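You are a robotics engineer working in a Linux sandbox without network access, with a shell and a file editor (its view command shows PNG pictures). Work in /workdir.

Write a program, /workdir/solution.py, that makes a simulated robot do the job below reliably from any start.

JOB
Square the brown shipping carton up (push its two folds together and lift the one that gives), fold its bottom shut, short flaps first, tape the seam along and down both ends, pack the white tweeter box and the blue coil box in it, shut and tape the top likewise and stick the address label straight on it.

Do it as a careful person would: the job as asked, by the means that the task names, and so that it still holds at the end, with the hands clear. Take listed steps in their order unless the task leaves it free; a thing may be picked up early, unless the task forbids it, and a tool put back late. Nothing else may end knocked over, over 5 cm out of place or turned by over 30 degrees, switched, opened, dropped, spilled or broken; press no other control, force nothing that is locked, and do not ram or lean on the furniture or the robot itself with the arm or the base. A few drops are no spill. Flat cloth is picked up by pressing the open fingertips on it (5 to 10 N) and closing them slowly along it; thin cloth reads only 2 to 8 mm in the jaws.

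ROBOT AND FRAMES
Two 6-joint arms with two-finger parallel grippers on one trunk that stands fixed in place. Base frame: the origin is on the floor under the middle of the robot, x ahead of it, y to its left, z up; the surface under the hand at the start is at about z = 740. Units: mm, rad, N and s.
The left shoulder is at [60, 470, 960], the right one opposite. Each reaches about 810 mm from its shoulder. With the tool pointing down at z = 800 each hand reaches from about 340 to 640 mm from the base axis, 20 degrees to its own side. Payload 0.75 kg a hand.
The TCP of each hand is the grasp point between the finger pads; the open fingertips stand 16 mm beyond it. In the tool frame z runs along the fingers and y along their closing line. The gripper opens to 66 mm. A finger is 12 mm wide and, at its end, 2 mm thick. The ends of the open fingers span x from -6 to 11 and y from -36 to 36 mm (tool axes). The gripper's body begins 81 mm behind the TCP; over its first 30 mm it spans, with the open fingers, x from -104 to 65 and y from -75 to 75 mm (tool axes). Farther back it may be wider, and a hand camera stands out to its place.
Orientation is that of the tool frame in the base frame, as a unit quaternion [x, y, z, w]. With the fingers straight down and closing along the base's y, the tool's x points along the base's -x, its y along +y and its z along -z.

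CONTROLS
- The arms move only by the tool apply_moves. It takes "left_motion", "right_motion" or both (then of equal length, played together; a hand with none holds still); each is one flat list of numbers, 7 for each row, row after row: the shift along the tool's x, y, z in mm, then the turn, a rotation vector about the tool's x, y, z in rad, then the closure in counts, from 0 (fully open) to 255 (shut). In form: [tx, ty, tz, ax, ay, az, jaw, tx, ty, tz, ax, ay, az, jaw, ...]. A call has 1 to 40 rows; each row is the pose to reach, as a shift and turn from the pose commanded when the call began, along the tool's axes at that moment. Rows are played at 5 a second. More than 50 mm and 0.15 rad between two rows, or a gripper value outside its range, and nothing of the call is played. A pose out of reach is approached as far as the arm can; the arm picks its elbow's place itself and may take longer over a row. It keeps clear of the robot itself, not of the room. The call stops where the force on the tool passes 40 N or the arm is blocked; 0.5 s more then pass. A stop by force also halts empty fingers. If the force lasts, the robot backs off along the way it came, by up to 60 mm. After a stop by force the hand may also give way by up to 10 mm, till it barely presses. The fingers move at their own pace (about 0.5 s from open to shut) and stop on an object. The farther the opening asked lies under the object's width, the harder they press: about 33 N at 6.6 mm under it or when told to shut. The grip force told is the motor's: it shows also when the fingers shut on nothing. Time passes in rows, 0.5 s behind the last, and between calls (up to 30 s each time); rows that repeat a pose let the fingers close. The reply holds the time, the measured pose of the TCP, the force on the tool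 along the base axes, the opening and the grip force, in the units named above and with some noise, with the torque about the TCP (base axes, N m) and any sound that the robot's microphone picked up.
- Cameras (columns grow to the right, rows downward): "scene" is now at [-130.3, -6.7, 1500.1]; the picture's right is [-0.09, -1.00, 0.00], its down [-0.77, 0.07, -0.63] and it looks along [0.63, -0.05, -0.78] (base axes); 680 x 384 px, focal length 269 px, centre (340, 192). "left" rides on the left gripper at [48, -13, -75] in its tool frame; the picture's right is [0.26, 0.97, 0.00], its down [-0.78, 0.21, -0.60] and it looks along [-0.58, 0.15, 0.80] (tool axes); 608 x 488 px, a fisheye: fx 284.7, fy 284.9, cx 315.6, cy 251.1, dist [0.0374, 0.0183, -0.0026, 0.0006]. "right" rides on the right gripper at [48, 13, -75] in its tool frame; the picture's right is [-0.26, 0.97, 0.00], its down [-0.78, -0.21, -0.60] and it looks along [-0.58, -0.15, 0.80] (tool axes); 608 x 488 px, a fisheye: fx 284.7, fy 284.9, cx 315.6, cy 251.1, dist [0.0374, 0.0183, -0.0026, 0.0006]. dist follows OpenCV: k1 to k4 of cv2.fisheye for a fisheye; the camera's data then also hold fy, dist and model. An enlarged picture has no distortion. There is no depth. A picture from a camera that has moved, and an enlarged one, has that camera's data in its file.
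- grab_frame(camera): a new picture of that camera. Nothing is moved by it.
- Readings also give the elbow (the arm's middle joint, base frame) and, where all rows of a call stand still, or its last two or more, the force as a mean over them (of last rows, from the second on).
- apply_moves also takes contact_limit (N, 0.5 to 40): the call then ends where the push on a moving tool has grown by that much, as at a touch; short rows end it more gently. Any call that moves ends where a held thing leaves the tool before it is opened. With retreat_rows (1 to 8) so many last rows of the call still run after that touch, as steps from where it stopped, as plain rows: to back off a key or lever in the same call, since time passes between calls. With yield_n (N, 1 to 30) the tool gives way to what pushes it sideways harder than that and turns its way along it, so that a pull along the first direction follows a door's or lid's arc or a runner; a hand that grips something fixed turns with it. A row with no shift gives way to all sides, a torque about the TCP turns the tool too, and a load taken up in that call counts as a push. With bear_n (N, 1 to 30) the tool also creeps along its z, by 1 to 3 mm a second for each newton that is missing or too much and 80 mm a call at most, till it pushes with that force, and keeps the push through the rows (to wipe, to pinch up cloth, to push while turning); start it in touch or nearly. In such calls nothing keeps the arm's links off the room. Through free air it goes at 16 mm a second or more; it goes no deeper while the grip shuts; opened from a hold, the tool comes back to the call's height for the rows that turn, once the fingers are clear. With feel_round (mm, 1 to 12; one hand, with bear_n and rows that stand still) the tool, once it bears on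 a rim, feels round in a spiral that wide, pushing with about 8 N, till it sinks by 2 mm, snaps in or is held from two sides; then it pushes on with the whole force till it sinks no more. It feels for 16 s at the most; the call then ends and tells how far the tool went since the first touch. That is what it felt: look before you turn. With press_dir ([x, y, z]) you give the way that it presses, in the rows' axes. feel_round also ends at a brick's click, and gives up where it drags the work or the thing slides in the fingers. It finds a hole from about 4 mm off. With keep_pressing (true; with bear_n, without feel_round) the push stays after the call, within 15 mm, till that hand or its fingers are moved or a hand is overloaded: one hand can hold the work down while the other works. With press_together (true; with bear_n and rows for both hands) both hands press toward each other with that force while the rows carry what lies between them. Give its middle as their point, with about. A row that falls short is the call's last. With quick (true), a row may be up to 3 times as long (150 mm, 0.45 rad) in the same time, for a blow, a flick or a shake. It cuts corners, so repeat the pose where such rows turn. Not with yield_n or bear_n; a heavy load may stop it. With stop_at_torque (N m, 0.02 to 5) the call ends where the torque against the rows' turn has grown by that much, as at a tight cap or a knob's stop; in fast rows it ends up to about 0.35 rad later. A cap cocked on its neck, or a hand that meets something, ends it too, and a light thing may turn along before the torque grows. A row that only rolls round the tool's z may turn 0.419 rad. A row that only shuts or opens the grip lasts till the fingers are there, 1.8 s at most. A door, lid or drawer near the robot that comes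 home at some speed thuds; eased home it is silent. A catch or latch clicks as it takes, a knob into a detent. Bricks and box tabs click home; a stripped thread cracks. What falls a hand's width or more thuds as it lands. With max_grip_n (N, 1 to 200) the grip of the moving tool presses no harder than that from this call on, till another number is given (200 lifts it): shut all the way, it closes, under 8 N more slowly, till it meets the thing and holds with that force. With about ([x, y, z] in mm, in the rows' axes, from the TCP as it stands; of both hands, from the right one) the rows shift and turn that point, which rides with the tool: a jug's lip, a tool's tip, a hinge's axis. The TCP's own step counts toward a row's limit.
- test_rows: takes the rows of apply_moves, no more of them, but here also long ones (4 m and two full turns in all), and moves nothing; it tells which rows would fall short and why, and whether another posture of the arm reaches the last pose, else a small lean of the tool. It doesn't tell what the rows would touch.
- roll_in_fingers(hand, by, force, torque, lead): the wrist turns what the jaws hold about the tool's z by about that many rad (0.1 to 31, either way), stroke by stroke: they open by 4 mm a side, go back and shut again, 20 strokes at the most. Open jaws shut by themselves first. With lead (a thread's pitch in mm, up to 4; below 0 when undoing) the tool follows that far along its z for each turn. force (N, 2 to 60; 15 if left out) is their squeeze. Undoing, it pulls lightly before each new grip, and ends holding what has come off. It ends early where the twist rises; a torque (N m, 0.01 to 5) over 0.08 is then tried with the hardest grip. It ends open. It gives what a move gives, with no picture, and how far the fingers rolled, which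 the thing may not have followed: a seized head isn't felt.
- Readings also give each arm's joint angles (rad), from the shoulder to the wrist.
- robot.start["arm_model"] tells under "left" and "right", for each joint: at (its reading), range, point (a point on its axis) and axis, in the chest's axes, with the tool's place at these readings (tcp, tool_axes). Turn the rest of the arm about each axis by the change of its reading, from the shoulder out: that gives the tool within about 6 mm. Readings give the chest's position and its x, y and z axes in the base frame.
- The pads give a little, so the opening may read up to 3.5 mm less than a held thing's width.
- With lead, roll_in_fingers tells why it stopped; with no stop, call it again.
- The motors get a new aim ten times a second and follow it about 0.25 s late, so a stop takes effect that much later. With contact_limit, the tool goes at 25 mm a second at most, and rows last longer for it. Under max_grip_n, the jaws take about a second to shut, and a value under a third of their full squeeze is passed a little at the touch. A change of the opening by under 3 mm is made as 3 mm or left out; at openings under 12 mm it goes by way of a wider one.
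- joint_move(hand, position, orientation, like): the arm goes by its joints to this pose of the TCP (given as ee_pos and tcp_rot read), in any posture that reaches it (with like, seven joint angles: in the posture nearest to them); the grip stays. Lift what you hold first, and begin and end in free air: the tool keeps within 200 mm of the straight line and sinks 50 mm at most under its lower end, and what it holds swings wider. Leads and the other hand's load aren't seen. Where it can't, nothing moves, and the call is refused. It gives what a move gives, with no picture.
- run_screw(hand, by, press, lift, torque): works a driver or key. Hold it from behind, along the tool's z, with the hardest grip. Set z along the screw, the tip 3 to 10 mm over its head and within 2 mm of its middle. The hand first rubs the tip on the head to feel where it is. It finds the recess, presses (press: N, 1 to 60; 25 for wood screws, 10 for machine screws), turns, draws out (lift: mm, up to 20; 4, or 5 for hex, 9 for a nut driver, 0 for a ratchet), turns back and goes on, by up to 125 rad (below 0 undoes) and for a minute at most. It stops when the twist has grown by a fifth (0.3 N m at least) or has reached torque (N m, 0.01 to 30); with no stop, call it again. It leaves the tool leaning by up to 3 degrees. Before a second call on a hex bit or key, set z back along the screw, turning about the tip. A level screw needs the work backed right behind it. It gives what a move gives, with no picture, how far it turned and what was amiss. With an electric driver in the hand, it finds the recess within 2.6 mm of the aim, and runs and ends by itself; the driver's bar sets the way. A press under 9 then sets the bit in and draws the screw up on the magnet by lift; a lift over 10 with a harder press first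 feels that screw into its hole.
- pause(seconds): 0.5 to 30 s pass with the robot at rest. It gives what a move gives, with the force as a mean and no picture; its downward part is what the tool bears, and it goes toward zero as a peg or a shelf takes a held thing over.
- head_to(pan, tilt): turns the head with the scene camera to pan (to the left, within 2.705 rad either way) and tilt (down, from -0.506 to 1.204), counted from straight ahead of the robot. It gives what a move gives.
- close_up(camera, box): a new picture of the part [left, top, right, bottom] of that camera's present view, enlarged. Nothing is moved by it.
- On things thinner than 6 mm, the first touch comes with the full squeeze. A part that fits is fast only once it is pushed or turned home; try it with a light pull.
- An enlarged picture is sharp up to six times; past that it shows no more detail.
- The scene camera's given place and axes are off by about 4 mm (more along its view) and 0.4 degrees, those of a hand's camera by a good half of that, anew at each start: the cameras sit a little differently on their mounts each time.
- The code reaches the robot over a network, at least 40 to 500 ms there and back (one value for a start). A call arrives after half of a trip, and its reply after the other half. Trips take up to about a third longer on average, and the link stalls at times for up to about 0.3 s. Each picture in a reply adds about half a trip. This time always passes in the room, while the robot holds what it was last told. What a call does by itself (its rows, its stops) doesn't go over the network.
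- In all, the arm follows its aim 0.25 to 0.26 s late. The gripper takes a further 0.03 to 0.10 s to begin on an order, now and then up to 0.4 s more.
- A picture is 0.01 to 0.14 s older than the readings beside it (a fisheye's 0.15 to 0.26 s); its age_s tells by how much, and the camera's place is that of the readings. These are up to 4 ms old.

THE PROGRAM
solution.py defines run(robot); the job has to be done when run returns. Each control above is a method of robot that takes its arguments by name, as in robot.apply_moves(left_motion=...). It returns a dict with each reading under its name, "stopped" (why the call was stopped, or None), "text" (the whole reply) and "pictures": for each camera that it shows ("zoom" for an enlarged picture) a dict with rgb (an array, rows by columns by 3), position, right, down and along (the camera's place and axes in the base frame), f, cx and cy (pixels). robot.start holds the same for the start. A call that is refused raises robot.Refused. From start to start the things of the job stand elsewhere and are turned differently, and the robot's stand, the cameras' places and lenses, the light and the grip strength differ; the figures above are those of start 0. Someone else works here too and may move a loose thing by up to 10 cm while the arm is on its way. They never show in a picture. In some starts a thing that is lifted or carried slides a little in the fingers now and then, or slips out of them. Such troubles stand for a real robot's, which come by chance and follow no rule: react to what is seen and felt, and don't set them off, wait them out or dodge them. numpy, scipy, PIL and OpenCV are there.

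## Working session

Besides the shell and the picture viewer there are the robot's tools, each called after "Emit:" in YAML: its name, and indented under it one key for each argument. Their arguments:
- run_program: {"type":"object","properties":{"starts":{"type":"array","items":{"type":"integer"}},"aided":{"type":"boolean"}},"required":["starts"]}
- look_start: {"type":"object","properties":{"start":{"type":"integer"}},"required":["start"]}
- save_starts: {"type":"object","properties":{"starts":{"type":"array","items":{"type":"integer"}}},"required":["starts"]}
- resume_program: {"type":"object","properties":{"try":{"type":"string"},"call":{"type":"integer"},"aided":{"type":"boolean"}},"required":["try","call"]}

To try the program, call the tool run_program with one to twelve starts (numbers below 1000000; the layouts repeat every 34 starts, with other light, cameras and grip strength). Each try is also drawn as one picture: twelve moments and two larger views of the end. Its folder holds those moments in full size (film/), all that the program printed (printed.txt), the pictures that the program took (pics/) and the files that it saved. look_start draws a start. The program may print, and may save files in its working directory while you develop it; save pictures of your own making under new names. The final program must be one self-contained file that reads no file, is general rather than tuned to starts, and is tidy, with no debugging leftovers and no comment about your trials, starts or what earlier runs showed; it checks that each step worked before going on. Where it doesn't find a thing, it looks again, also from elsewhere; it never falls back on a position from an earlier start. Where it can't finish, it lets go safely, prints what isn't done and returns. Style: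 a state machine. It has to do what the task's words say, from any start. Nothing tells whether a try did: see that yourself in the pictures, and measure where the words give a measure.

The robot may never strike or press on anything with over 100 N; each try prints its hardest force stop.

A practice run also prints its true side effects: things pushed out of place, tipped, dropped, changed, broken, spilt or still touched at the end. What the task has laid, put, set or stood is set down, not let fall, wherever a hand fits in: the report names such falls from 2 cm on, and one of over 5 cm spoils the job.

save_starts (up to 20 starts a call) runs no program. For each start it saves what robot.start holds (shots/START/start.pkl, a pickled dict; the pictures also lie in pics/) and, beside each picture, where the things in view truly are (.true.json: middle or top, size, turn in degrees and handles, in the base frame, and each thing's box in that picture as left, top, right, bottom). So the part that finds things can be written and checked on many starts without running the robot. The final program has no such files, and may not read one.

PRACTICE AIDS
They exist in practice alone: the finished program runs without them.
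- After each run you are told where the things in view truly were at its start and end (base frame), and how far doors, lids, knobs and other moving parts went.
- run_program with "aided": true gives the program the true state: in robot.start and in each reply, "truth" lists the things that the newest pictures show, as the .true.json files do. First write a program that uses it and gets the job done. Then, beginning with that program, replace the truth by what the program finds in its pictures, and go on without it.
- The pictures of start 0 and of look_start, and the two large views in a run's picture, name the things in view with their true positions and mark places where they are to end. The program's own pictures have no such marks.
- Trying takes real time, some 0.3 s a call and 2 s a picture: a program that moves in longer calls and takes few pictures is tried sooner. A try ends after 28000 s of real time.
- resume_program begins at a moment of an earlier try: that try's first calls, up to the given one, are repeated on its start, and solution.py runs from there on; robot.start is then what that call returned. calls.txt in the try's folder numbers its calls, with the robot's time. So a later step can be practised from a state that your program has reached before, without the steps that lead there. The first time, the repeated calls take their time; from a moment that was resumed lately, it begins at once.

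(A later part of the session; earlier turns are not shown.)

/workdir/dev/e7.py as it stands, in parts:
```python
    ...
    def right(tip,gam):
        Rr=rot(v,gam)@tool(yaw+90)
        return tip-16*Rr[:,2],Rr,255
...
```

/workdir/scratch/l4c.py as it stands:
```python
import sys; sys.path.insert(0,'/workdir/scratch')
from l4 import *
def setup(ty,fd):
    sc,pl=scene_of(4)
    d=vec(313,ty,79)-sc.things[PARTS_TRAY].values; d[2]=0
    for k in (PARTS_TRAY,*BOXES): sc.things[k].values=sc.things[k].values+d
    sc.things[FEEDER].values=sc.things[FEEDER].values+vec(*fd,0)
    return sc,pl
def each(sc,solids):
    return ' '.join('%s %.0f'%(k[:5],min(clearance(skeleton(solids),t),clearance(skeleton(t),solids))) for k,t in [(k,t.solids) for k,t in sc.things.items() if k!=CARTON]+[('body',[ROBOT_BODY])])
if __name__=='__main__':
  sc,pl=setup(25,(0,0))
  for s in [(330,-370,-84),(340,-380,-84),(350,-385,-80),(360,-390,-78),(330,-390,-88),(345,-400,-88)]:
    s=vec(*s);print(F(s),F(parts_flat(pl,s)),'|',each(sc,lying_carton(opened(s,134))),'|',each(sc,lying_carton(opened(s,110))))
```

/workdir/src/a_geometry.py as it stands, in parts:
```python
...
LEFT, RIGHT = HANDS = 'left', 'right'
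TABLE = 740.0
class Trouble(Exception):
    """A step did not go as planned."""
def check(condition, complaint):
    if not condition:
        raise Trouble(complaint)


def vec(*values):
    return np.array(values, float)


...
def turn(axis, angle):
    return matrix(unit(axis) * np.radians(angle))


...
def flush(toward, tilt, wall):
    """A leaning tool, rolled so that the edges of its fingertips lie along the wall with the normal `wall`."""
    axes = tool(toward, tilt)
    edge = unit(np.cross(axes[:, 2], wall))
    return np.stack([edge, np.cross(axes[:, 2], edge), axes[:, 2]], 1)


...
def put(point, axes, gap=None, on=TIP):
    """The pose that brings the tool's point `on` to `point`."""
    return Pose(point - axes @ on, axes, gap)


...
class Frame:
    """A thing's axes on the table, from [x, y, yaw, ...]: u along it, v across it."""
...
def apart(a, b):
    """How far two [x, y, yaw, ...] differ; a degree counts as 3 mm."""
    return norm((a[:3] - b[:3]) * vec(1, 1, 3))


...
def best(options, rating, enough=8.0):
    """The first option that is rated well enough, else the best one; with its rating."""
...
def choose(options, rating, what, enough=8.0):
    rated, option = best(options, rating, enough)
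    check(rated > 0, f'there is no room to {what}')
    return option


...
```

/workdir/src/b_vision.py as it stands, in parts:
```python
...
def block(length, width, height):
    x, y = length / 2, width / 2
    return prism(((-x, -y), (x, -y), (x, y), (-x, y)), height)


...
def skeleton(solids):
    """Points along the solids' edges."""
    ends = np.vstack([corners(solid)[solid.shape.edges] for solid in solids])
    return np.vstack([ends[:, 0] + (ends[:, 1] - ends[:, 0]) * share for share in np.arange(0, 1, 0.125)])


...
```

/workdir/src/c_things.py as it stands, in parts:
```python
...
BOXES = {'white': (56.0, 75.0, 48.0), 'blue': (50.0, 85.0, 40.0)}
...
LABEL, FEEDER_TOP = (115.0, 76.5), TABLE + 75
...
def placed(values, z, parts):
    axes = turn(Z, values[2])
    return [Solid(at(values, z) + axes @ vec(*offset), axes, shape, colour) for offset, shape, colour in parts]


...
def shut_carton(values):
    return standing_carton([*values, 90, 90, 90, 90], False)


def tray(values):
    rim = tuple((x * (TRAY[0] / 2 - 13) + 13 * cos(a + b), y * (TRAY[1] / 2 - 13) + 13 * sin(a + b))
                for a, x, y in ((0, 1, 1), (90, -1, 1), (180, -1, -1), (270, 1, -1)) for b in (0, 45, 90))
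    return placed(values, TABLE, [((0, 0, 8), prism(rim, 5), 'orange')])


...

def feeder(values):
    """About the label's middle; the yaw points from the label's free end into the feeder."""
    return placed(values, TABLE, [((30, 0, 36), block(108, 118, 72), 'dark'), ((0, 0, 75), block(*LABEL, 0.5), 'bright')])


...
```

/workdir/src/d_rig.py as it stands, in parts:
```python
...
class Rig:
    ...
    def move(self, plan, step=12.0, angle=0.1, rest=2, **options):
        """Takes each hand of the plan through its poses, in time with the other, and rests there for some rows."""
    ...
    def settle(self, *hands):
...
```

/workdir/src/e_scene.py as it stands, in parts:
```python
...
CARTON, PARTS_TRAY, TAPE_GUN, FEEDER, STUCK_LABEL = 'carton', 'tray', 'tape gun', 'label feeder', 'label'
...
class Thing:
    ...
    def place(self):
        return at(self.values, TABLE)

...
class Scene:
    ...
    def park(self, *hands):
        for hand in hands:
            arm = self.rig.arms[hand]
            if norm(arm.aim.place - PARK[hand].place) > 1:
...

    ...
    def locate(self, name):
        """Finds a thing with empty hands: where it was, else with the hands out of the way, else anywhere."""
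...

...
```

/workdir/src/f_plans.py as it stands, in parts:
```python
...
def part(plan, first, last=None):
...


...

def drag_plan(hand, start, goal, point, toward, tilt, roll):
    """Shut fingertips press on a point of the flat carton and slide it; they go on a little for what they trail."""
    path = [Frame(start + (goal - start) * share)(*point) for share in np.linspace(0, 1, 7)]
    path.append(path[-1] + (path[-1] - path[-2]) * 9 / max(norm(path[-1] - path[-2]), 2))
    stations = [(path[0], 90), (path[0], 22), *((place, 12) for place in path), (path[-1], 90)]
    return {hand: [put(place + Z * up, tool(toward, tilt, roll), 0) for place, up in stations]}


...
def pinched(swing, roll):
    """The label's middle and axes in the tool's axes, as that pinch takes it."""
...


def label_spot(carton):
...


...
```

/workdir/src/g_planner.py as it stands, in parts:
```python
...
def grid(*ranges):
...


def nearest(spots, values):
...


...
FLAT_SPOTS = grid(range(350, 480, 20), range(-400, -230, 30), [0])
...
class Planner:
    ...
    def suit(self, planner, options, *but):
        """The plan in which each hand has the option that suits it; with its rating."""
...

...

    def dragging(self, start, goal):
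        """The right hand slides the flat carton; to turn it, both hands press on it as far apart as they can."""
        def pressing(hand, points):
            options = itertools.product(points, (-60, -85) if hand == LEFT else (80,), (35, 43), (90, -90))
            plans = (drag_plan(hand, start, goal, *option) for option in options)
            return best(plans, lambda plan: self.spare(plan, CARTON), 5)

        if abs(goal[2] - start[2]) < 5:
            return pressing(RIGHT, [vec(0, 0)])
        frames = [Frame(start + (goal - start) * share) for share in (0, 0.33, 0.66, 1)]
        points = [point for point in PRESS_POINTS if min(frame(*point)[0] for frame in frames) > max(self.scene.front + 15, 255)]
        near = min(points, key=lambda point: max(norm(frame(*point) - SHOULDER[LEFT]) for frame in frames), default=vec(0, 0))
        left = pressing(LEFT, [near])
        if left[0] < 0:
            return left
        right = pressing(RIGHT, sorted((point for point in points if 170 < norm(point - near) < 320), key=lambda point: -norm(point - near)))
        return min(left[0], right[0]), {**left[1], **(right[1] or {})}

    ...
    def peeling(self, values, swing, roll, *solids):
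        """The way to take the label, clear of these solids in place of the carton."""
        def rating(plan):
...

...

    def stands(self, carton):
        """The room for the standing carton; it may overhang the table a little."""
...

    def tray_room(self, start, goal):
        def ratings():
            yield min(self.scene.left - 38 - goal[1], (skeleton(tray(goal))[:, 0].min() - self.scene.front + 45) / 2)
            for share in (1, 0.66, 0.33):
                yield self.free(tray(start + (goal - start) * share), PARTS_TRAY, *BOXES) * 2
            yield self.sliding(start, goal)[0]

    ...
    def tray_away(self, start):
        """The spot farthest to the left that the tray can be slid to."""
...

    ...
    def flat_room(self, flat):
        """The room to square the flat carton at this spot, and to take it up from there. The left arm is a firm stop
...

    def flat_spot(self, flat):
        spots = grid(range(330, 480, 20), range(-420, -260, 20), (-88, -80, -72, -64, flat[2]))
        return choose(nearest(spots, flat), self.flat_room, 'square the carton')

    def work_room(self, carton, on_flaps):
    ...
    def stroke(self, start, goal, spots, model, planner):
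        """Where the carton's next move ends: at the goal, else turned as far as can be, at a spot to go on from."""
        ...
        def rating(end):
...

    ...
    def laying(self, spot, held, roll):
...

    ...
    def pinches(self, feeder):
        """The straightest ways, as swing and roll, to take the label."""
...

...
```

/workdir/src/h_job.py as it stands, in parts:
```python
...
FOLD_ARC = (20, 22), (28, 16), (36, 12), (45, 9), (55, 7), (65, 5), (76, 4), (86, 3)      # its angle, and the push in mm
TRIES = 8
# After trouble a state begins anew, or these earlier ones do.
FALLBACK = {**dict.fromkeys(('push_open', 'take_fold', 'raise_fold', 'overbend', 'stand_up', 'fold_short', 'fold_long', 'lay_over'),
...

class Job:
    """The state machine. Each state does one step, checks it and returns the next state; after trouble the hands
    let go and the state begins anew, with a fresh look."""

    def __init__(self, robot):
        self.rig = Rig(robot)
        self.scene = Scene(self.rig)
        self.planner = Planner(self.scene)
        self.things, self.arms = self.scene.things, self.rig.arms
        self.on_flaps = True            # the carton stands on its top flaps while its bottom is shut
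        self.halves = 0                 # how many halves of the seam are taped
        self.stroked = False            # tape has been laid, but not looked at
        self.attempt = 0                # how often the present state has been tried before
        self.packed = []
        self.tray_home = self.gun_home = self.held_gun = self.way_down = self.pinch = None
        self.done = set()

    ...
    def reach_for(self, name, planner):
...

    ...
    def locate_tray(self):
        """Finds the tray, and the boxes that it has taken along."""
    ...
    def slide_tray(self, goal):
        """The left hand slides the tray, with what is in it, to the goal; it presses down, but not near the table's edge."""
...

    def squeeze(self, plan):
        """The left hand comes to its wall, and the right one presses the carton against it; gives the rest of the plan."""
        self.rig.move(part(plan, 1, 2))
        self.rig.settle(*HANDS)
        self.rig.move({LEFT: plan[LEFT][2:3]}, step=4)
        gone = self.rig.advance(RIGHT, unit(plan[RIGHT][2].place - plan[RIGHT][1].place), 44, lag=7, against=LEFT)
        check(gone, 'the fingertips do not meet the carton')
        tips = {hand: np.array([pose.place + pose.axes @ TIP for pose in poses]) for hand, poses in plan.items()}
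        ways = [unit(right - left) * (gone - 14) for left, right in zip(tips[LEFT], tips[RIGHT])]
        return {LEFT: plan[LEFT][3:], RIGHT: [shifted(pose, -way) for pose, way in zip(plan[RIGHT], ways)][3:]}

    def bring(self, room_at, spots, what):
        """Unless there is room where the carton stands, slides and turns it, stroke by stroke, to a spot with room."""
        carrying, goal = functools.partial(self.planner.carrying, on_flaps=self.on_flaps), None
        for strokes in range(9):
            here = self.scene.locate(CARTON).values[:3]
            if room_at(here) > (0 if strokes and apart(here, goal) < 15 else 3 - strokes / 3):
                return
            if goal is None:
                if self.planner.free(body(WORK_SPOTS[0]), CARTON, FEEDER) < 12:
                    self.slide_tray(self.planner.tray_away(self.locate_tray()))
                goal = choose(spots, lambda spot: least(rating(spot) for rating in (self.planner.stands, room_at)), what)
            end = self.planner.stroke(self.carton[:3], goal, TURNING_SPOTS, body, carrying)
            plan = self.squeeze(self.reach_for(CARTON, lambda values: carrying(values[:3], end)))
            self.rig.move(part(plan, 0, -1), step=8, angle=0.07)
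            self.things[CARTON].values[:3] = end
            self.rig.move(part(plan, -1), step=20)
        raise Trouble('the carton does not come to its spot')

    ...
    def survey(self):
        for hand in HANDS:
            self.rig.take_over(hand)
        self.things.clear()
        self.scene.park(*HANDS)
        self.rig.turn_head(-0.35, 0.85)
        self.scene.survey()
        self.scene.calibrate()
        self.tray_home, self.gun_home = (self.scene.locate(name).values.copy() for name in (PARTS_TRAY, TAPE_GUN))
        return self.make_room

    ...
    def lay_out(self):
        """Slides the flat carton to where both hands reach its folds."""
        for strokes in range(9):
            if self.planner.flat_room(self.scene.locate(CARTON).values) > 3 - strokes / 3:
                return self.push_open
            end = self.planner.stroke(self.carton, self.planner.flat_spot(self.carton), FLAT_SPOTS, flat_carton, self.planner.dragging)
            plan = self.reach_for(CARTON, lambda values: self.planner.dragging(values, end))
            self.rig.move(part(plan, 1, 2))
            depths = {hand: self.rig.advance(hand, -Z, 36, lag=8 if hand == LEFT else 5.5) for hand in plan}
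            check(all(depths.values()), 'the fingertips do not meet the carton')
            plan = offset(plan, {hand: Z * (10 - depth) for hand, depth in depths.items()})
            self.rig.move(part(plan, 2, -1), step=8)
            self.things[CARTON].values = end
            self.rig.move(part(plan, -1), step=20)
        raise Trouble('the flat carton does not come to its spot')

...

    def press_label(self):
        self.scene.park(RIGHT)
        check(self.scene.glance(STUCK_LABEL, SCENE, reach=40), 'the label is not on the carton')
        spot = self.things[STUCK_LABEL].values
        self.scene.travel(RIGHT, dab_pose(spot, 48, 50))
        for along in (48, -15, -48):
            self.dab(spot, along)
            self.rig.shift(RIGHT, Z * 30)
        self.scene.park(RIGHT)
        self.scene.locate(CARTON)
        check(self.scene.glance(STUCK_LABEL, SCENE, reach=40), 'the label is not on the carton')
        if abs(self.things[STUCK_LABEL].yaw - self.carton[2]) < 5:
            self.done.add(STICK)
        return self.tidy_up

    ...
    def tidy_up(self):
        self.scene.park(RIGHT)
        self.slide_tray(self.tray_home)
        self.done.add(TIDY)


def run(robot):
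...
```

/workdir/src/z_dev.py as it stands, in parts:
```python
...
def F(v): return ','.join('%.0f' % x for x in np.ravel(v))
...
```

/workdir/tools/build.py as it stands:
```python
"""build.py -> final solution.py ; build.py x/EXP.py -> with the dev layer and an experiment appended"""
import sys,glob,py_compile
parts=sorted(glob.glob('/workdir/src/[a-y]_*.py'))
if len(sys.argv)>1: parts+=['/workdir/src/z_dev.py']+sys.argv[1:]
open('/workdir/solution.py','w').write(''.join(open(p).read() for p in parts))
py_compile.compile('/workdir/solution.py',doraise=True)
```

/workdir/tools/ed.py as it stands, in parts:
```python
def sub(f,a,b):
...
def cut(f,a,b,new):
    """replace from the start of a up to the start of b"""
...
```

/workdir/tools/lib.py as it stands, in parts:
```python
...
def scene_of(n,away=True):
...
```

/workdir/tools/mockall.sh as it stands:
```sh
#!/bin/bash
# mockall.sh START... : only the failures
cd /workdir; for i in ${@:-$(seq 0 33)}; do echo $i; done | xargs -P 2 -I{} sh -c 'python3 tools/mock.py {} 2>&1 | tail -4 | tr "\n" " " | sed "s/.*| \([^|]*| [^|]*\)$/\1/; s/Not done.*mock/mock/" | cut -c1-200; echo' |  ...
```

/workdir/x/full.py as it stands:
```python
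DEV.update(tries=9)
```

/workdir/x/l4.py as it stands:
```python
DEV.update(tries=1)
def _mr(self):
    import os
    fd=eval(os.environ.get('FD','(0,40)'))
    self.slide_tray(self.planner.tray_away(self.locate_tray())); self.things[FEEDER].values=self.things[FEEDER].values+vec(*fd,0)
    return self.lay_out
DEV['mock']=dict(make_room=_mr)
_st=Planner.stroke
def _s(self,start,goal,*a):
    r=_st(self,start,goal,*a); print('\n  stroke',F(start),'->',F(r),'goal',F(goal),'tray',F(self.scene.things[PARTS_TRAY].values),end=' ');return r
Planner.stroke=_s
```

```bash
cd /workdir/tools; cat > ../scratch/l4e.py <<'E'
import sys; sys.path.insert(0,'/workdir/scratch')
from l4c import *
sc,pl=setup(25,eval(sys.argv[1]))
for k in BOXES: del sc.things[k]
fd=sc.things[FEEDER].values; pin=pl.pinches(fd); print(pin,[round(pl.peeling(fd,*p)[0]) for p in pin])
for x,y,yaw in itertools.product((300,315,330,360),(-180,-200,-220,-240),(-95,-80,-65)):
    c=vec(x,y,yaw)
    if pl.stands(c)<0: continue
    print(F(c),'st %.0f'%pl.stands(c),' '.join('%.0f/%.0f'%(pl.peeling(fd,*p,*shut_carton(c))[0]-2,min(pl.laying(label_spot(c),pinched(p[0]+s,p[1]),p[1])[0]+3 for s in (-4,4))) for p in pin))
E
python3 ../scratch/l4e.py "(0,40)"
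```

```text
[(-10, 90), (-20, 90), (-20, -90), (-30, 90)] [9, 15, 3, 19]
300,-200,-95 st 6 -2/6 -2/-13 1/-13 4/-76
300,-220,-95 st 10 -3/2 5/-50 1/-50 10/-109
300,-220,-80 st 8 -3/12 3/4 1/9 8/-25
300,-220,-65 st 0 -3/7 -1/10 -0/10 3/8
300,-240,-95 st 14 4/-31 10/-83 1/-83 10/-143
300,-240,-80 st 11 4/6 10/-9 1/-9 10/-58
300,-240,-65 st 0 0/7 5/7 1/7 10/3
315,-200,-95 st 3 -2/-1 -3/-33 0/-33 4/-93
315,-220,-95 st 4 -3/-7 4/-65 1/-65 10/-126
315,-220,-80 st 9 -2/8 4/3 1/3 9/-40
315,-220,-65 st 4 -2/6 -1/11 1/12 5/4
315,-240,-95 st 13 3/-45 10/-99 1/-99 10/-160
315,-240,-80 st 19 4/4 10/-28 1/-28 10/-73
315,-240,-65 st 8 0/4 7/8 1/8 10/-4
330,-200,-80 st 1 -2/15 -3/2 -2/11 0/-24
330,-220,-95 st 3 -2/-27 4/-81 1/-81 10/-143
330,-220,-80 st 10 -0/5 5/-5 1/-5 7/-56
330,-220,-65 st 2 -2/7 -1/7 1/7 3/6
330,-240,-95 st 13 3/-59 10/-115 1/-115 10/-178
330,-240,-80 st 12 4/-2 10/-42 1/-42 10/-88
330,-240,-65 st 11 2/1 6/4 1/4 10/-22
360,-220,-65 st 8 -2/6 2/7 1/7 4/-14
360,-240,-95 st 6 4/-90 10/-149 1/-149 10/-215
360,-240,-80 st 4 4/-32 10/-72 1/-72 10/-122
360,-240,-65 st 12 4/-0 8/-18 1/-18 8/-51
```

```bash
cd /workdir/tools; sed -i 's/^LABEL_SPOTS = .*/LABEL_SPOTS = nearest(grid(range(315, 380, 15), range(-240, -150, 20), (-100, -90, -80, -70)), WORK_SPOTS[0])/' ../src/g_planner.py; cat > ../scratch/l4f.py <<'E'
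import sys; sys.path.insert(0,'/workdir/tools')
from lib import *
for n in range(int(sys.argv[1]),34,2):
    sc,pl=scene_of(n);flat=sc.things[CARTON].values
    spots = grid(range(330, 480, 20), range(-420, -260, 20), (-88, -80, -72, -64, flat[2]))
    r,s=best(nearest(spots, flat), pl.flat_room)
    print(n,'%.1f'%r,F(s),'tray %.0f/%.0f'%(sc.things[PARTS_TRAY].values[1],sc.left),end=' | ')
E
(python3 ../scratch/l4f.py 0 > ../scratch/o1.txt & python3 ../scratch/l4f.py 1 > ../scratch/o2.txt; wait); cat ../scratch/o[12].txt; grep -n "def flush" -A 8 ../src/a_geometry.py; grep -n "def apart" -A 4 ../src/a_geometry.py; grep -n "class Frame" -A 12 ../src/a_geometry.py
```

```text
0 8.1 390,-340,-80 tray 112/190 | 2 8.3 430,-320,-83 tray 120/185 | 4 0.1 390,-380,-72 tray 35/80 | 6 9.6 410,-320,-80 tray 114/195 | 8 9.5 430,-320,-72 tray 97/185 | 10 8.6 350,-340,-88 tray 116/190 | 12 9.6 390,-320,-80 tray 110/185 | 14 8.0 370,-340,-80 tray 92/140 | 16 8.0 410,-340,-72 tray 122/190 | 18 8.6 330,-360,-88 tray 98/150 | 20 8.6 350,-340,-88 tray 89/180 | 22 8.0 430,-320,-70 tray 91/190 | 24 8.4 450,-300,-72 tray 120/195 | 26 8.6 330,-360,-88 tray 123/180 | 28 8.6 350,-340,-88 tray 115/185 | 30 9.2 370,-340,-80 tray 112/185 | 32 9.0 330,-340,-88 tray 85/195 | 1 8.2 450,-300,-72 tray 122/190 | 3 8.0 410,-340,-72 tray 119/185 | 5 9.0 470,-280,-64 tray 114/190 | 7 8.0 410,-340,-72 tray 120/195 | 9 8.1 390,-300,-80 tray 124/185 | 11 8.1 390,-340,-80 tray 101/145 | 13 9.0 330,-340,-88 tray 111/190 | 15 8.6 350,-340,-88 tray 117/190 | 17 8.7 390,-340,-84 tray 117/185 | 19 9.4 430,-320,-72 tray 86/140 | 21 8.1 390,-340,-80 tray 118/185 | 23 9.1 390,-340,-80 tray 89/190 | 25 8.3 330,-360,-90 tray 98/145 | 27 9.0 330,-320,-88 tray 115/190 | 29 8.3 390,-340,-80 tray 111/185 | 31 8.0 410,-340,-72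 tray 91/145 | 33 8.1 350,-340,-88 tray 69/195 | 93:def flush(toward, tilt, wall):
94-    """A leaning tool, rolled so that the edges of its fingertips lie along the wall with the normal `wall`."""
95-    axes = tool(toward, tilt)
96-    edge = unit(np.cross(axes[:, 2], wall))
97-    return np.stack([edge, np.cross(axes[:, 2], edge), axes[:, 2]], 1)
98-
99-
100-Pose = namedtuple('Pose', 'place axes gap', defaults=[None])
101-OPEN = 66.0
129:def apart(a, b):
130-    """How far two [x, y, yaw, ...] differ; a degree counts as 3 mm."""
131-    return norm((a[:3] - b[:3]) * vec(1, 1, 3))
132-
133-
118:class Frame:
119-    """A thing's axes on the table, from [x, y, yaw, ...]: u along it, v across it."""
120-
121-    def __init__(self, values):
122-        self.middle, self.yaw = at(values, TABLE), values[2]
123-        self.u, self.v = heading(self.yaw), heading(self.yaw + 90)
124-
125-    def __call__(self, along, across=0.0, up=0.0):
126-        return self.middle + self.u * along + self.v * across + Z * up
127-
128-
129-def apart(a, b):
130-    """How far two [x, y, yaw, ...] differ; a degree counts as 3 mm."""
```

```bash
cd /workdir/tools; python3 - <<'E'
from ed import *
sub(G,"yield min(self.scene.left - 38 - goal[1], (skeleton(tray(goal))[:, 0].min() - self.scene.front + 45) / 2)","yield min(self.scene.left - 36 - goal[1], skeleton(tray(goal))[:, 0].min() - self.scene.front + 45) / 2")
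sub(P,'''def drag_plan(''','''def nudge_plan(values, by, swing, tilt, roll):
    """Shut fingertips push the feeder sideways by so much: the right ones to the left, the left ones to the right."""
    frame, side = Frame(values), np.sign(by)
    axes = flush(frame.yaw + 90 * side + swing, tilt, frame.v * side) @ turn(Z, roll)
    stations = [(-20, 110), (-14, 32), (abs(by), 32), (abs(by) - 14, 32), (abs(by) - 20, 110)]
    return {RIGHT if by > 0 else LEFT: [put(frame(30, side * (gone - 59), up), axes, 0) for gone, up in stations]}


def drag_plan(''')
sub(G,'''    def dragging(self''','''    def nudging(self, values, by):
        return self.suit(functools.partial(nudge_plan, values, by), itertools.product((0, -30, 30), (30, 42), (0, 180)), FEEDER)

    def dragging(self''')
sub(G,'''    def flat_spot(self, flat):
        spots = grid(range(330, 480, 20), range(-420, -260, 20), (-88, -80, -72, -64, flat[2]))
        return choose(nearest(spots, flat), self.flat_room, 'square the carton')
''','''    def flat_spot(self, flat):
        """Where the flat carton is squared; with that spot's rating."""
        return best(nearest(grid(range(330, 480, 20), range(-420, -260, 20), (-88, -80, -72, -64, flat[2])), flat), self.flat_room)
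''')
sub(J,'''        self.slide_tray(self.planner.tray_away(self.locate_tray()))
        return self.lay_out
''','''        self.slide_tray(self.planner.tray_away(self.locate_tray()))
        if self.planner.flat_spot(self.carton)[0] < 1.5:
            self.nudge_feeder(42)
        return self.lay_out
''')
sub(J,'''            end = self.planner.stroke(self.carton, self.planner.flat_spot(self.carton), FLAT_SPOTS, flat_carton, self.planner.dragging)
''','''            rating, goal = self.planner.flat_spot(self.carton)
            check(rating > 0, 'there is no room to square the carton')
            end = self.planner.stroke(self.carton, goal, FLAT_SPOTS, flat_carton, self.planner.dragging)
''')
sub(J,'''    def squeeze(self, plan):''','''    def nudge_feeder(self, aside):
        """Pushes the feeder till it stands so far to the left of its place."""
        home = Frame(self.feeder_home)
        self.nudged = True
        for _ in range(4):
            by = aside - (Frame(self.scene.locate(FEEDER).values)(30) - home(30)) @ home.v
            if abs(by) < 7:
                self.nudged = aside > 0
                return
            plan = self.reach_for(FEEDER, lambda values: self.planner.nudging(values, by))
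            self.rig.move(part(plan, 1, 2))
            self.rig.settle(*plan)
            self.rig.move(part(plan, 2), step=6)
            self.things[FEEDER].values[:2] += home.v[:2] * by
            self.scene.park(*plan)
        raise Trouble('the feeder does not move')

    def squeeze(self, plan):''')
sub(J,"self.tray_home, self.gun_home = (self.scene.locate(name).values.copy() for name in (PARTS_TRAY, TAPE_GUN))","self.tray_home, self.gun_home, self.feeder_home = (self.scene.locate(name).values.copy() for name in (PARTS_TRAY, TAPE_GUN, FEEDER))")
sub(J,"self.tray_home = self.gun_home = self.held_gun","self.tray_home = self.gun_home = self.feeder_home = self.held_gun")
sub(J,'''        self.attempt = 0  ''','''        self.nudged = False             # the feeder has been pushed aside
        self.attempt = 0  ''')
sub(J,'''        self.slide_tray(self.tray_home)
''','''        self.slide_tray(self.tray_home)
        if self.nudged:
            self.nudge_feeder(0)
''')
E
cd ..; echo "DEV.update(tries=1)
_st=Planner.stroke
def _s(self,start,goal,*a):
    r=_st(self,start,goal,*a); print('[%s]'%F(r),end=' ');return r
Planner.stroke=_s" > x/l4.py; python3 tools/build.py x/l4.py; python3 tools/mock.py 4 2>&1 | cut -c1-1500; grep -n "def fit" -A 42 src/b_vision.py; grep -n "sure" src/b_vision.py
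```

```text
survey 0 | make_room 6 | lay_out 26 | [350,-340,-65] [350,-340,-80] [350,-380,-80] [350,-380,-80] [350,-380,-80] [350,-380,-80] [350,-380,-80] push_open 63 | raise_fold 76 | overbend 77 | stand_up 87 | fold_short 98 | fold_long 108 | hold_flaps 119 | take_gun 126 | tape 134 | check_tape 146 | hold_flaps 148 | [335,-220,-232] [335,-220,-202] [335,-220,-122] [312,-210,-92] take_gun 185 | tape 191 | check_tape 203 | lay_over 205 | [312,-220,-85] stand_up2 225 | pack2 235 | pack2 245 | fold_short2 254 | [312,-220,-85] fold_long2 272 | hold_flaps2 281 | take_gun2 288 | tape2 294 | check_tape2 306 | hold_flaps2 308 | [335,-220,-245] [360,-220,-245] [335,-220,-235] [335,-220,-205] [335,-250,-155] [360,-250,-155] [335,-220,-135] [335,-220,-115] [312,-220,-85] hold_flaps: the carton does not come to its spot
calls 395
mock 4 calls 395 rows 5165 pics 4
203:def fit(model, guess, spread, others=(), reaches=(14, 8, 5, 4)):
204-    """Adjusts values till the contours of model(values) = (solids, pictures) lie on the pictures' edges."""
205-    guess, spread = np.array(guess, float), np.array(spread, float)
206-    values = guess.copy()
207-    for reach in reaches:
208-        solids, pictures = model(values)
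209-        found, visible = [], 0
210-        for i, picture in enumerate(pictures):
211-            line = outline(picture, solids, others)
212-            if len(line.owners):
213-                offset, good, hidden = edges_near(picture, line, reach)
214-                visible += (good | ~hidden).sum()
215-                targets = line.pixels + line.normals * offset[:, None]
216-                found.append((i, line.owners[good], line.points[good], line.normals[good], targets[good]))
217-
218-        def misses(trial):
219-            solids, pictures = model(trial)
220-            return np.concatenate([((project(pictures[i], carried(solids, owners, points)) - targets) * normals).sum(1)
221-                                   for i, owners, points, normals, targets in found] + [[]])
222-
223-        miss = misses(values)
224-        if len(miss) < 8:
225-            return Fit(values, 0.0, 0)
226-        slopes = np.stack([(misses(values + step * 0.01) - miss) / 0.01 for step in np.diag(spread)], 1)
227-        change = np.zeros(len(values))
228-        for scale in (reach / 2, reach / 3, max(1, reach / 5), max(0.8, reach / 8)):
229-            weight = 0.25 / (1 + ((miss + slopes @ change) / scale) ** 2) ** 2
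230-            change = -np.linalg.solve(slopes.T @ (slopes * weight[:, None]) + np.eye(len(values)),
231-                                      slopes.T @ (weight * miss) + (values - guess) / spread)
232-        values = values + change * spread
233-    count = int((np.abs(miss + slopes @ change) < 3).sum())
234-    return Fit(values, count / visible, count)
235-
236-
237-def from_above(picture, colour, middle, half, cell):
238-    """A colour map as seen on the level plane through `middle`; rows run along x, columns along y."""
239-    line = np.arange(-half, half + 1) * cell
240-    grid = middle + np.stack(np.meshgrid(line, line, [0.0], indexing='ij'), -1).reshape(-1, 3)
241-    pixels = project(picture, grid)
242-    return (sample(picture, colour, pixels) * inside(picture, pixels)).reshape(len(line), -1).astype(np.float32)
243-
244-
245-def search(picture, model, guess, reach, turns, others=()):
43:    """For each colour of the job, how surely each pixel has it; the grey table is the reference."""
199:    def sure(self):
```

```bash
cd /workdir/tools; python3 - <<'E'
from ed import *
cut(J,'''        for strokes in range(9):
            if self.planner.flat_room(''',"            end = self.planner.stroke(self.carton, goal, FLAT",'''        goal = None
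        for strokes in range(STROKES):
            if arrived(self.planner.flat_room, self.scene.locate(CARTON).values, goal, strokes):
                return self.push_open
            rating, goal = self.planner.flat_spot(self.carton)
            check(rating > 0, 'there is no room to square the carton')
''')
sub(J,'''        for strokes in range(9):
            here = self.scene.locate(CARTON).values[:3]
            if room_at(here) > (0 if strokes and apart(here, goal) < 15 else 3 - strokes / 3):
''','''        for strokes in range(STROKES):
            if arrived(room_at, self.scene.locate(CARTON).values[:3], goal, strokes):
''')
sub(J,"TRIES = 8\n","TRIES, STROKES = 8, 13\n")
sub(J,'''class Job:''','''def arrived(room_at, here, goal, strokes):
    """Whether the carton has room enough here; the more strokes it has taken, the less will do."""
    return room_at(here) > (0 if strokes and apart(here, goal) < 15 else max(3 - strokes / 3, 0))


class Job:''')
sub(C,'''def feeder(values):
    """About the label's middle; the yaw points from the label's free end into the feeder."""
    return placed(values, TABLE, [((30, 0, 36), block(108, 118, 72), 'dark'), ((0, 0, 75), block(*LABEL, 0.5), 'bright')])
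''','''def empty_feeder(values):
    return placed(values, TABLE, [((30, 0, 36), block(108, 118, 72), 'dark')])


def feeder(values):
    """About the label's middle; the yaw points from the label's free end into the feeder."""
    return empty_feeder(values) + placed(values, FEEDER_TOP, [((0, 0, 0), block(*LABEL, 0.5), 'bright')])
''')
sub(J,'''    def press_label(self):
        self.scene.park(RIGHT)
''','''    def press_label(self):
        self.things[FEEDER].model = empty_feeder
        self.scene.park(RIGHT)
''')
E
cd ..; python3 tools/build.py x/l4.py; python3 tools/mock.py 4 2>&1 | cut -c1-1500; sed -n 36,75p src/b_vision.py; sed -n 195,202p src/b_vision.py
```

```text
survey 0 | make_room 6 | lay_out 26 | [350,-340,-65] [350,-340,-80] [350,-380,-80] push_open 43 | raise_fold 56 | overbend 57 | stand_up 67 | fold_short 79 | fold_long 89 | hold_flaps 100 | take_gun 107 | tape 115 | check_tape 127 | hold_flaps 129 | [335,-220,-232] [335,-220,-202] [335,-220,-122] [312,-210,-92] take_gun 166 | tape 172 | check_tape 184 | lay_over 186 | [312,-220,-85] stand_up2 206 | pack2 216 | pack2 226 | fold_short2 235 | [312,-220,-85] fold_long2 253 | hold_flaps2 262 | take_gun2 269 | tape2 275 | check_tape2 287 | hold_flaps2 289 | [335,-220,-245] [360,-220,-245] [335,-220,-235] [335,-220,-205] [335,-250,-155] [360,-250,-155] [335,-220,-135] [335,-220,-115] [312,-220,-85] take_gun2 378 | tape2 384 | check_tape2 396 | take_label2 398 | [315,-240,-70] lay_label2 415 | press_label2 427 | tidy_up2 440 | The job is done.
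calls 453
mock 4 calls 453 rows 6281 pics 5
def colour_cast(picture):
    """How warm grey things come out in a camera's wide view."""
    warm, _, _, grey = tones(picture, 0, 0.45)
    return np.percentile(np.append(warm[grey], 0), 30)


def colours(picture):
    """For each colour of the job, how surely each pixel has it; the grey table is the reference."""
    maps = picture['maps']
    if not maps:
        warm, green, light, grey = tones(picture, picture['cast'] + 0.05, 0.25)
        plain = [np.median(m[grey]) for m in (warm, green, light)] if grey.mean() > 0.02 else (picture['cast'], 0.02, 170)
        warm, green, light = warm - plain[0], green - plain[1], light / plain[2]
        lit, red = ramp(light, 0.16, 0.26), ramp(-green, 0.13, 0.23)
        neutral = 1 - ramp(np.abs(warm - 0.08), 0.2, 0.4)
        maps.update(card=ramp(warm, 0.17, 0.33) * lit * (1 - red), orange=ramp(warm, 0.62, 0.85) * lit * (1 - red),
                    red=red * ramp(warm, 0.2, 0.4) * lit, blue=ramp(-warm, 0.3, 0.55) * lit,
                    white=neutral * ramp(light, 0.45, 0.65), bright=neutral * ramp(light, 1.05, 1.2),
                    dark=(1 - ramp(light, 0.35, 0.55)) * (1 - ramp(np.abs(warm), 0.25, 0.45)),
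                    warm=warm, light=np.log(light + 0.05))
        for name in maps:
            maps[name] = maps[name].astype(np.float16)
    return maps


def sample(picture, colour, pixels):
    """A colour map's values at these pixels."""
    values = colours(picture)[colour].astype(np.float32)
    return map_coordinates(values, [pixels[..., 1] - 0.5, pixels[..., 0] - 0.5], order=1, mode='nearest')


def inside(picture, pixels, rim=0):
    height, width = picture['rgb'].shape[:2]
    return ((pixels > rim) & (pixels < vec(width, height) - rim)).all(-1)


# ---------------------------------------------------------------- solid models

Shape = namedtuple('Shape', 'corners normals depths edges faces')
Solid = namedtuple('Solid', 'place axes shape colour')
class Fit(namedtuple('Fit', 'values share count')):
    """Fitted values, with the share and the count of the contour points that lie on edges."""

    @property
    def sure(self):
        return self.share > 0.5 and self.count >= 20
```

```bash
cd /workdir; python3 tools/build.py x/b.py; time tools/mockall.sh 11 14 18 19 25 31 2 12 20 26 30 33 1 15
```

```text
ok14(355) ok11(371) ok18(368) ok19(388) ok25(367) ok31(371) ok2(371) ok20(370) ok12(398) ok26(372) ok30(344) ok33(353) ok1(384) ok15(382) 
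real	5m13.891s
user	10m9.060s
sys	0m2.053s
```

```bash
cd /workdir; python3 tools/build.py x/full.py
```

```text
(no output)
```

Emit:
run_program:
  starts: [208,242,221,222,226,228,229,231,232,235]
  aided: true

```text
start 208: the program ran to its end; ended at 1379 s after 569 calls; force stops 1, the hardest at 40 N; side effects: none; picture: runs/131_start208/film.png
truly, at the start (base frame, mm): brown shipping carton middle [342.0, -371.0, 742.0], turned -65.0 degrees; white tweeter box middle [304.0, -81.0, 769.0], turned 77.0 degrees; brown shipping carton inside top [301.0, -390.0, 818.0], turned -65.0 degrees; blue coil box middle [322.0, 7.0, 765.0], turned 81.0 degrees; address label middle [461.0, -99.0, 815.0], turned -80.0 degrees; orange parts tray middle [313.0, -37.0, 746.0], turned 79.0 degrees; label feeder middle [487.0, -94.0, 777.0], turned -80.0 degrees; brown shipping carton left wall middle [327.0, -340.0, 748.0], turned to 2.0 degrees (shut 90.0, open 0.0); brown shipping carton left bottom flap middle [250.0, -376.0, 748.0], turned to 0.0 degrees (shut 90.0, open 0.0); brown shipping carton front bottom flap middle [261.0, -409.0, 742.0], turned to 0.0 degrees (shut 90.0, open 0.0); brown shipping carton back wall middle [405.0, -507.0, 751.0], turned to 178.0 degrees (shut 90.0, open 0.0); brown shipping carton back bottom flap middle [325.0, -545.0, 751.0], turned to 0.0 degrees (shut 90.0, open 0.0); brown shipping carton left top flap middle [403.0, -304.0, 748.0], turned to 0.0 degrees (shut 90.0, open 0.0); brown shipping carton front top flap middle [422.0, -334.0, 742.0], turned to 0.0 degrees (shut 90.0, open 0.0); brown shipping carton back top flap middle [486.0, -469.0, 751.0], turned to 0.0 degrees (shut 90.0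, open 0.0); red tape gun middle [345.0, -723.0, 769.0], turned 5.0 degrees
truly, at the end (base frame, mm): brown shipping carton middle [342.0, -371.0, 742.0], turned -65.0 degrees; white tweeter box middle [304.0, -75.0, 769.0], turned 76.0 degrees; brown shipping carton inside top [301.0, -390.0, 818.0], turned -65.0 degrees; blue coil box middle [322.0, 13.0, 765.0], turned 81.0 degrees; address label middle [458.0, -80.0, 815.0], turned -81.0 degrees; red tape gun middle [345.0, -723.0, 769.0], turned 5.0 degrees; brown shipping carton back bottom flap middle [325.0, -545.0, 751.0], turned to 0.0 degrees (shut 90.0, open 0.0); orange parts tray middle [313.0, -31.0, 746.0], turned 79.0 degrees; brown shipping carton back wall middle [405.0, -507.0, 751.0], turned to 178.0 degrees (shut 90.0, open 0.0); brown shipping carton back top flap middle [486.0, -469.0, 751.0], turned to 0.0 degrees (shut 90.0, open 0.0)
truly, parts that move: brown shipping carton left wall turns from 90 (shut) to 0 (open) degrees: 2 at the start, 2 to 2 on the way, 2 at the end; brown shipping carton left bottom flap turns from 90 (shut) to 0 (open) degrees: 0 at the start, 0 to 0 on the way, 0 at the end; brown shipping carton front bottom flap turns from 90 (shut) to 0 (open) degrees: 0 at the start, 0 to 0 on the way, 0 at the end; brown shipping carton back wall turns from 90 (shut) to 0 (open) degrees: 178 at the start, 178 to 178 on the way, 178 at the end; brown shipping carton back bottom flap turns from 90 (shut) to 0 (open) degrees: 0 at the start, 0 to 0 on the way, 0 at the end; brown shipping carton left top flap turns from 90 (shut) to 0 (open) degrees: 0 at the start, 0 to 0 on the way, 0 at the end; brown shipping carton front top flap turns from 90 (shut) to 0 (open) degrees: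 0 at the start, 0 to 0 on the way, 0 at the end; brown shipping carton back top flap turns from 90 (shut) to 0 (open) degrees: 0 at the start, 0 to 0 on the way, 0 at the end
survey 0 | make_room 62 | make_room: the feeder does not move
make_room 135 | make_room: the feeder does not move
make_room 193 | make_room: the feeder does not move
make_room 251 | make_room: the feeder does not move
make_room 309 | make_room: the feeder does not move
make_room 367 | make_room: the feeder does not move
make_room 425 | make_room: the feeder does not move
make_room 483 | make_room: the feeder does not move
tidy_up 541 | Not done: square the carton, shut the bottom, pack the boxes, shut the top, stick the label on straight, put the tray back.
calls 569

start 242: the program ran to its end; ended at 1322 s after 561 calls; force stops 1, the hardest at 40 N; side effects: none; picture: runs/131_start242/film.png
truly, at the start (base frame, mm): brown shipping carton middle [342.0, -371.0, 742.0], turned -65.0 degrees; white tweeter box middle [304.0, -81.0, 769.0], turned 77.0 degrees; brown shipping carton inside top [301.0, -390.0, 818.0], turned -65.0 degrees; blue coil box middle [322.0, 7.0, 765.0], turned 81.0 degrees; address label middle [461.0, -99.0, 815.0], turned -80.0 degrees; orange parts tray middle [313.0, -37.0, 746.0], turned 79.0 degrees; brown shipping carton back bottom flap middle [325.0, -545.0, 751.0], turned to 0.0 degrees (shut 90.0, open 0.0); brown shipping carton back wall middle [405.0, -507.0, 751.0], turned to 178.0 degrees (shut 90.0, open 0.0); label feeder middle [487.0, -94.0, 777.0], turned -80.0 degrees; brown shipping carton front bottom flap middle [261.0, -409.0, 742.0], turned to 0.0 degrees (shut 90.0, open 0.0); brown shipping carton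 left bottom flap middle [250.0, -376.0, 748.0], turned to 0.0 degrees (shut 90.0, open 0.0); brown shipping carton left wall middle [327.0, -340.0, 748.0], turned to 2.0 degrees (shut 90.0, open 0.0); brown shipping carton back top flap middle [486.0, -469.0, 751.0], turned to 0.0 degrees (shut 90.0, open 0.0); brown shipping carton front top flap middle [422.0, -334.0, 742.0], turned to 0.0 degrees (shut 90.0, open 0.0); brown shipping carton left top flap middle [403.0, -304.0, 748.0], turned to 0.0 degrees (shut 90.0, open 0.0); red tape gun middle [345.0, -723.0, 769.0], turned 5.0 degrees
truly, at the end (base frame, mm): brown shipping carton middle [342.0, -371.0, 742.0], turned -65.0 degrees; white tweeter box middle [304.0, -76.0, 769.0], turned 78.0 degrees; brown shipping carton inside top [301.0, -390.0, 818.0], turned -65.0 degrees; blue coil box middle [321.0, 15.0, 765.0], turned 81.0 degrees; address label middle [463.0, -88.0, 815.0], turned -81.0 degrees; red tape gun middle [345.0, -723.0, 769.0], turned 5.0 degrees; brown shipping carton back bottom flap middle [325.0, -545.0, 751.0], turned to 0.0 degrees (shut 90.0, open 0.0); orange parts tray middle [312.0, -31.0, 746.0], turned 77.0 degrees; brown shipping carton back wall middle [405.0, -507.0, 751.0], turned to 178.0 degrees (shut 90.0, open 0.0); brown shipping carton right top flap middle [497.0, -503.0, 744.0], turned to -0.0 degrees (shut 90.0, open 0.0); brown shipping carton back top flap middle [486.0, -469.0, 751.0], turned to 0.0 degrees (shut 90.0, open 0.0)
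truly, parts that move: brown shipping carton back bottom flap turns from 90 (shut) to 0 (open) degrees: 0 at the start, 0 to 0 on the way, 0 at the end; brown shipping carton back wall turns from 90 (shut) to 0 (open) degrees: 178 at the start, 178 to 178 on the way, 178 at the end; brown shipping carton front bottom flap turns from 90 (shut) to 0 (open) degrees: 0 at the start, 0 to 0 on the way, 0 at the end; brown shipping carton left bottom flap turns from 90 (shut) to 0 (open) degrees: 0 at the start, 0 to 0 on the way, 0 at the end; brown shipping carton left wall turns from 90 (shut) to 0 (open) degrees: 2 at the start, 2 to 2 on the way, 2 at the end; brown shipping carton back top flap turns from 90 (shut) to 0 (open) degrees: 0 at the start, 0 to 0 on the way, 0 at the end; brown shipping carton front top flap turns from 90 (shut) to 0 (open) degrees: 0 at the start, 0 to 0 on the way, 0 at the end; brown shipping carton left top flap turns from 90 (shut) to 0 (open) degrees: 0 at the start, 0 to 0 on the way, 0 at the end
survey 0 | make_room 62 | make_room: the left hand has lost what it held
make_room 88 | make_room: the feeder does not move
make_room 162 | make_room: the feeder does not move
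make_room 220 | make_room: the feeder does not move
make_room 278 | make_room: the feeder does not move
make_room 336 | make_room: the feeder does not move
make_room 394 | make_room: the feeder does not move
make_room 452 | make_room: the feeder does not move
tidy_up 510 | Not done: square the carton, shut the bottom, pack the boxes, shut the top, stick the label on straight, put the tray back.
calls 561

start 221: the program ran to its end; ended at 2191 s after 875 calls; force stops 0; side effects: none; picture: runs/131_start221/film.png
truly, at the start (base frame, mm): white tweeter box middle [341.0, 16.0, 769.0], turned -100.0 degrees; brown shipping carton inside top [394.0, -286.0, 818.0], turned -84.0 degrees; blue coil box middle [329.0, -74.0, 765.0], turned -96.0 degrees; address label middle [499.0, 25.0, 815.0], turned -90.0 degrees; orange parts tray middle [335.0, -29.0, 746.0], turned -98.0 degrees; brown shipping carton front bottom flap middle [350.0, -291.0, 742.0], turned to 0.0 degrees (shut 90.0, open 0.0); brown shipping carton left bottom flap middle [350.0, -256.0, 748.0], turned to 0.0 degrees (shut 90.0, open 0.0); brown shipping carton back bottom flap middle [366.0, -440.0, 751.0], turned to 0.0 degrees (shut 90.0, open 0.0); brown shipping carton left wall middle [435.0, -247.0, 748.0], turned to 2.0 degrees (shut 90.0, open 0.0); label feeder middle [525.0, 25.0, 777.0], turned -90.0 degrees; brown shipping carton back wall middle [454.0, -431.0, 751.0], turned to 178.0 degrees (shut 90.0, open 0.0); brown shipping carton left top flap middle [519.0, -238.0, 748.0], turned to 0.0 degrees (shut 90.0, open 0.0); brown shipping carton front top flap middle [527.0, -272.0, 742.0], turned to 0.0 degrees (shut 90.0, open 0.0); brown shipping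 carton back top flap middle [543.0, -421.0, 751.0], turned to 0.0 degrees (shut 90.0, open 0.0); red tape gun middle [430.0, -655.0, 769.0], turned 5.0 degrees
truly, at the end (base frame, mm): brown shipping carton middle [428.0, -251.0, 792.0], turned -100.0 degrees; address label middle [327.0, -236.0, 845.0], turned 170.0 degrees; red tape gun middle [427.0, -654.0, 769.0], turned 6.0 degrees; orange parts tray middle [337.0, -25.0, 746.0], turned -99.0 degrees; label feeder middle [525.0, 25.0, 777.0], turned -90.0 degrees; lid middle [-130.0, -730.0, 973.0], turned 90.0 degrees
truly, parts that move: brown shipping carton front bottom flap turns from 90 (shut) to 0 (open) degrees: 0 at the start, 0 to 90.3 on the way, 90 at the end; brown shipping carton left bottom flap turns from 90 (shut) to 0 (open) degrees: 0 at the start, 0 to 160.1 on the way, 89.7 at the end; brown shipping carton back bottom flap turns from 90 (shut) to 0 (open) degrees: 0 at the start, -30.4 to 90.3 on the way, 90 at the end; brown shipping carton left wall turns from 90 (shut) to 0 (open) degrees: 2 at the start, 2 to 135 on the way, 89.1 at the end; brown shipping carton back wall turns from 90 (shut) to 0 (open) degrees: 178 at the start, 45 to 178 on the way, 90.9 at the end; brown shipping carton left top flap turns from 90 (shut) to 0 (open) degrees: 0 at the start, 0 to 155.7 on the way, 89.8 at the end; brown shipping carton front top flap turns from 90 (shut) to 0 (open) degrees: 0 at the start, -2.1 to 90.3 on the way, 89.9 at the end; brown shipping carton back top flap turns from 90 (shut) to 0 (open) degrees: 0 at the start, -30.6 to 90.3 on the way, 90.1 at the end
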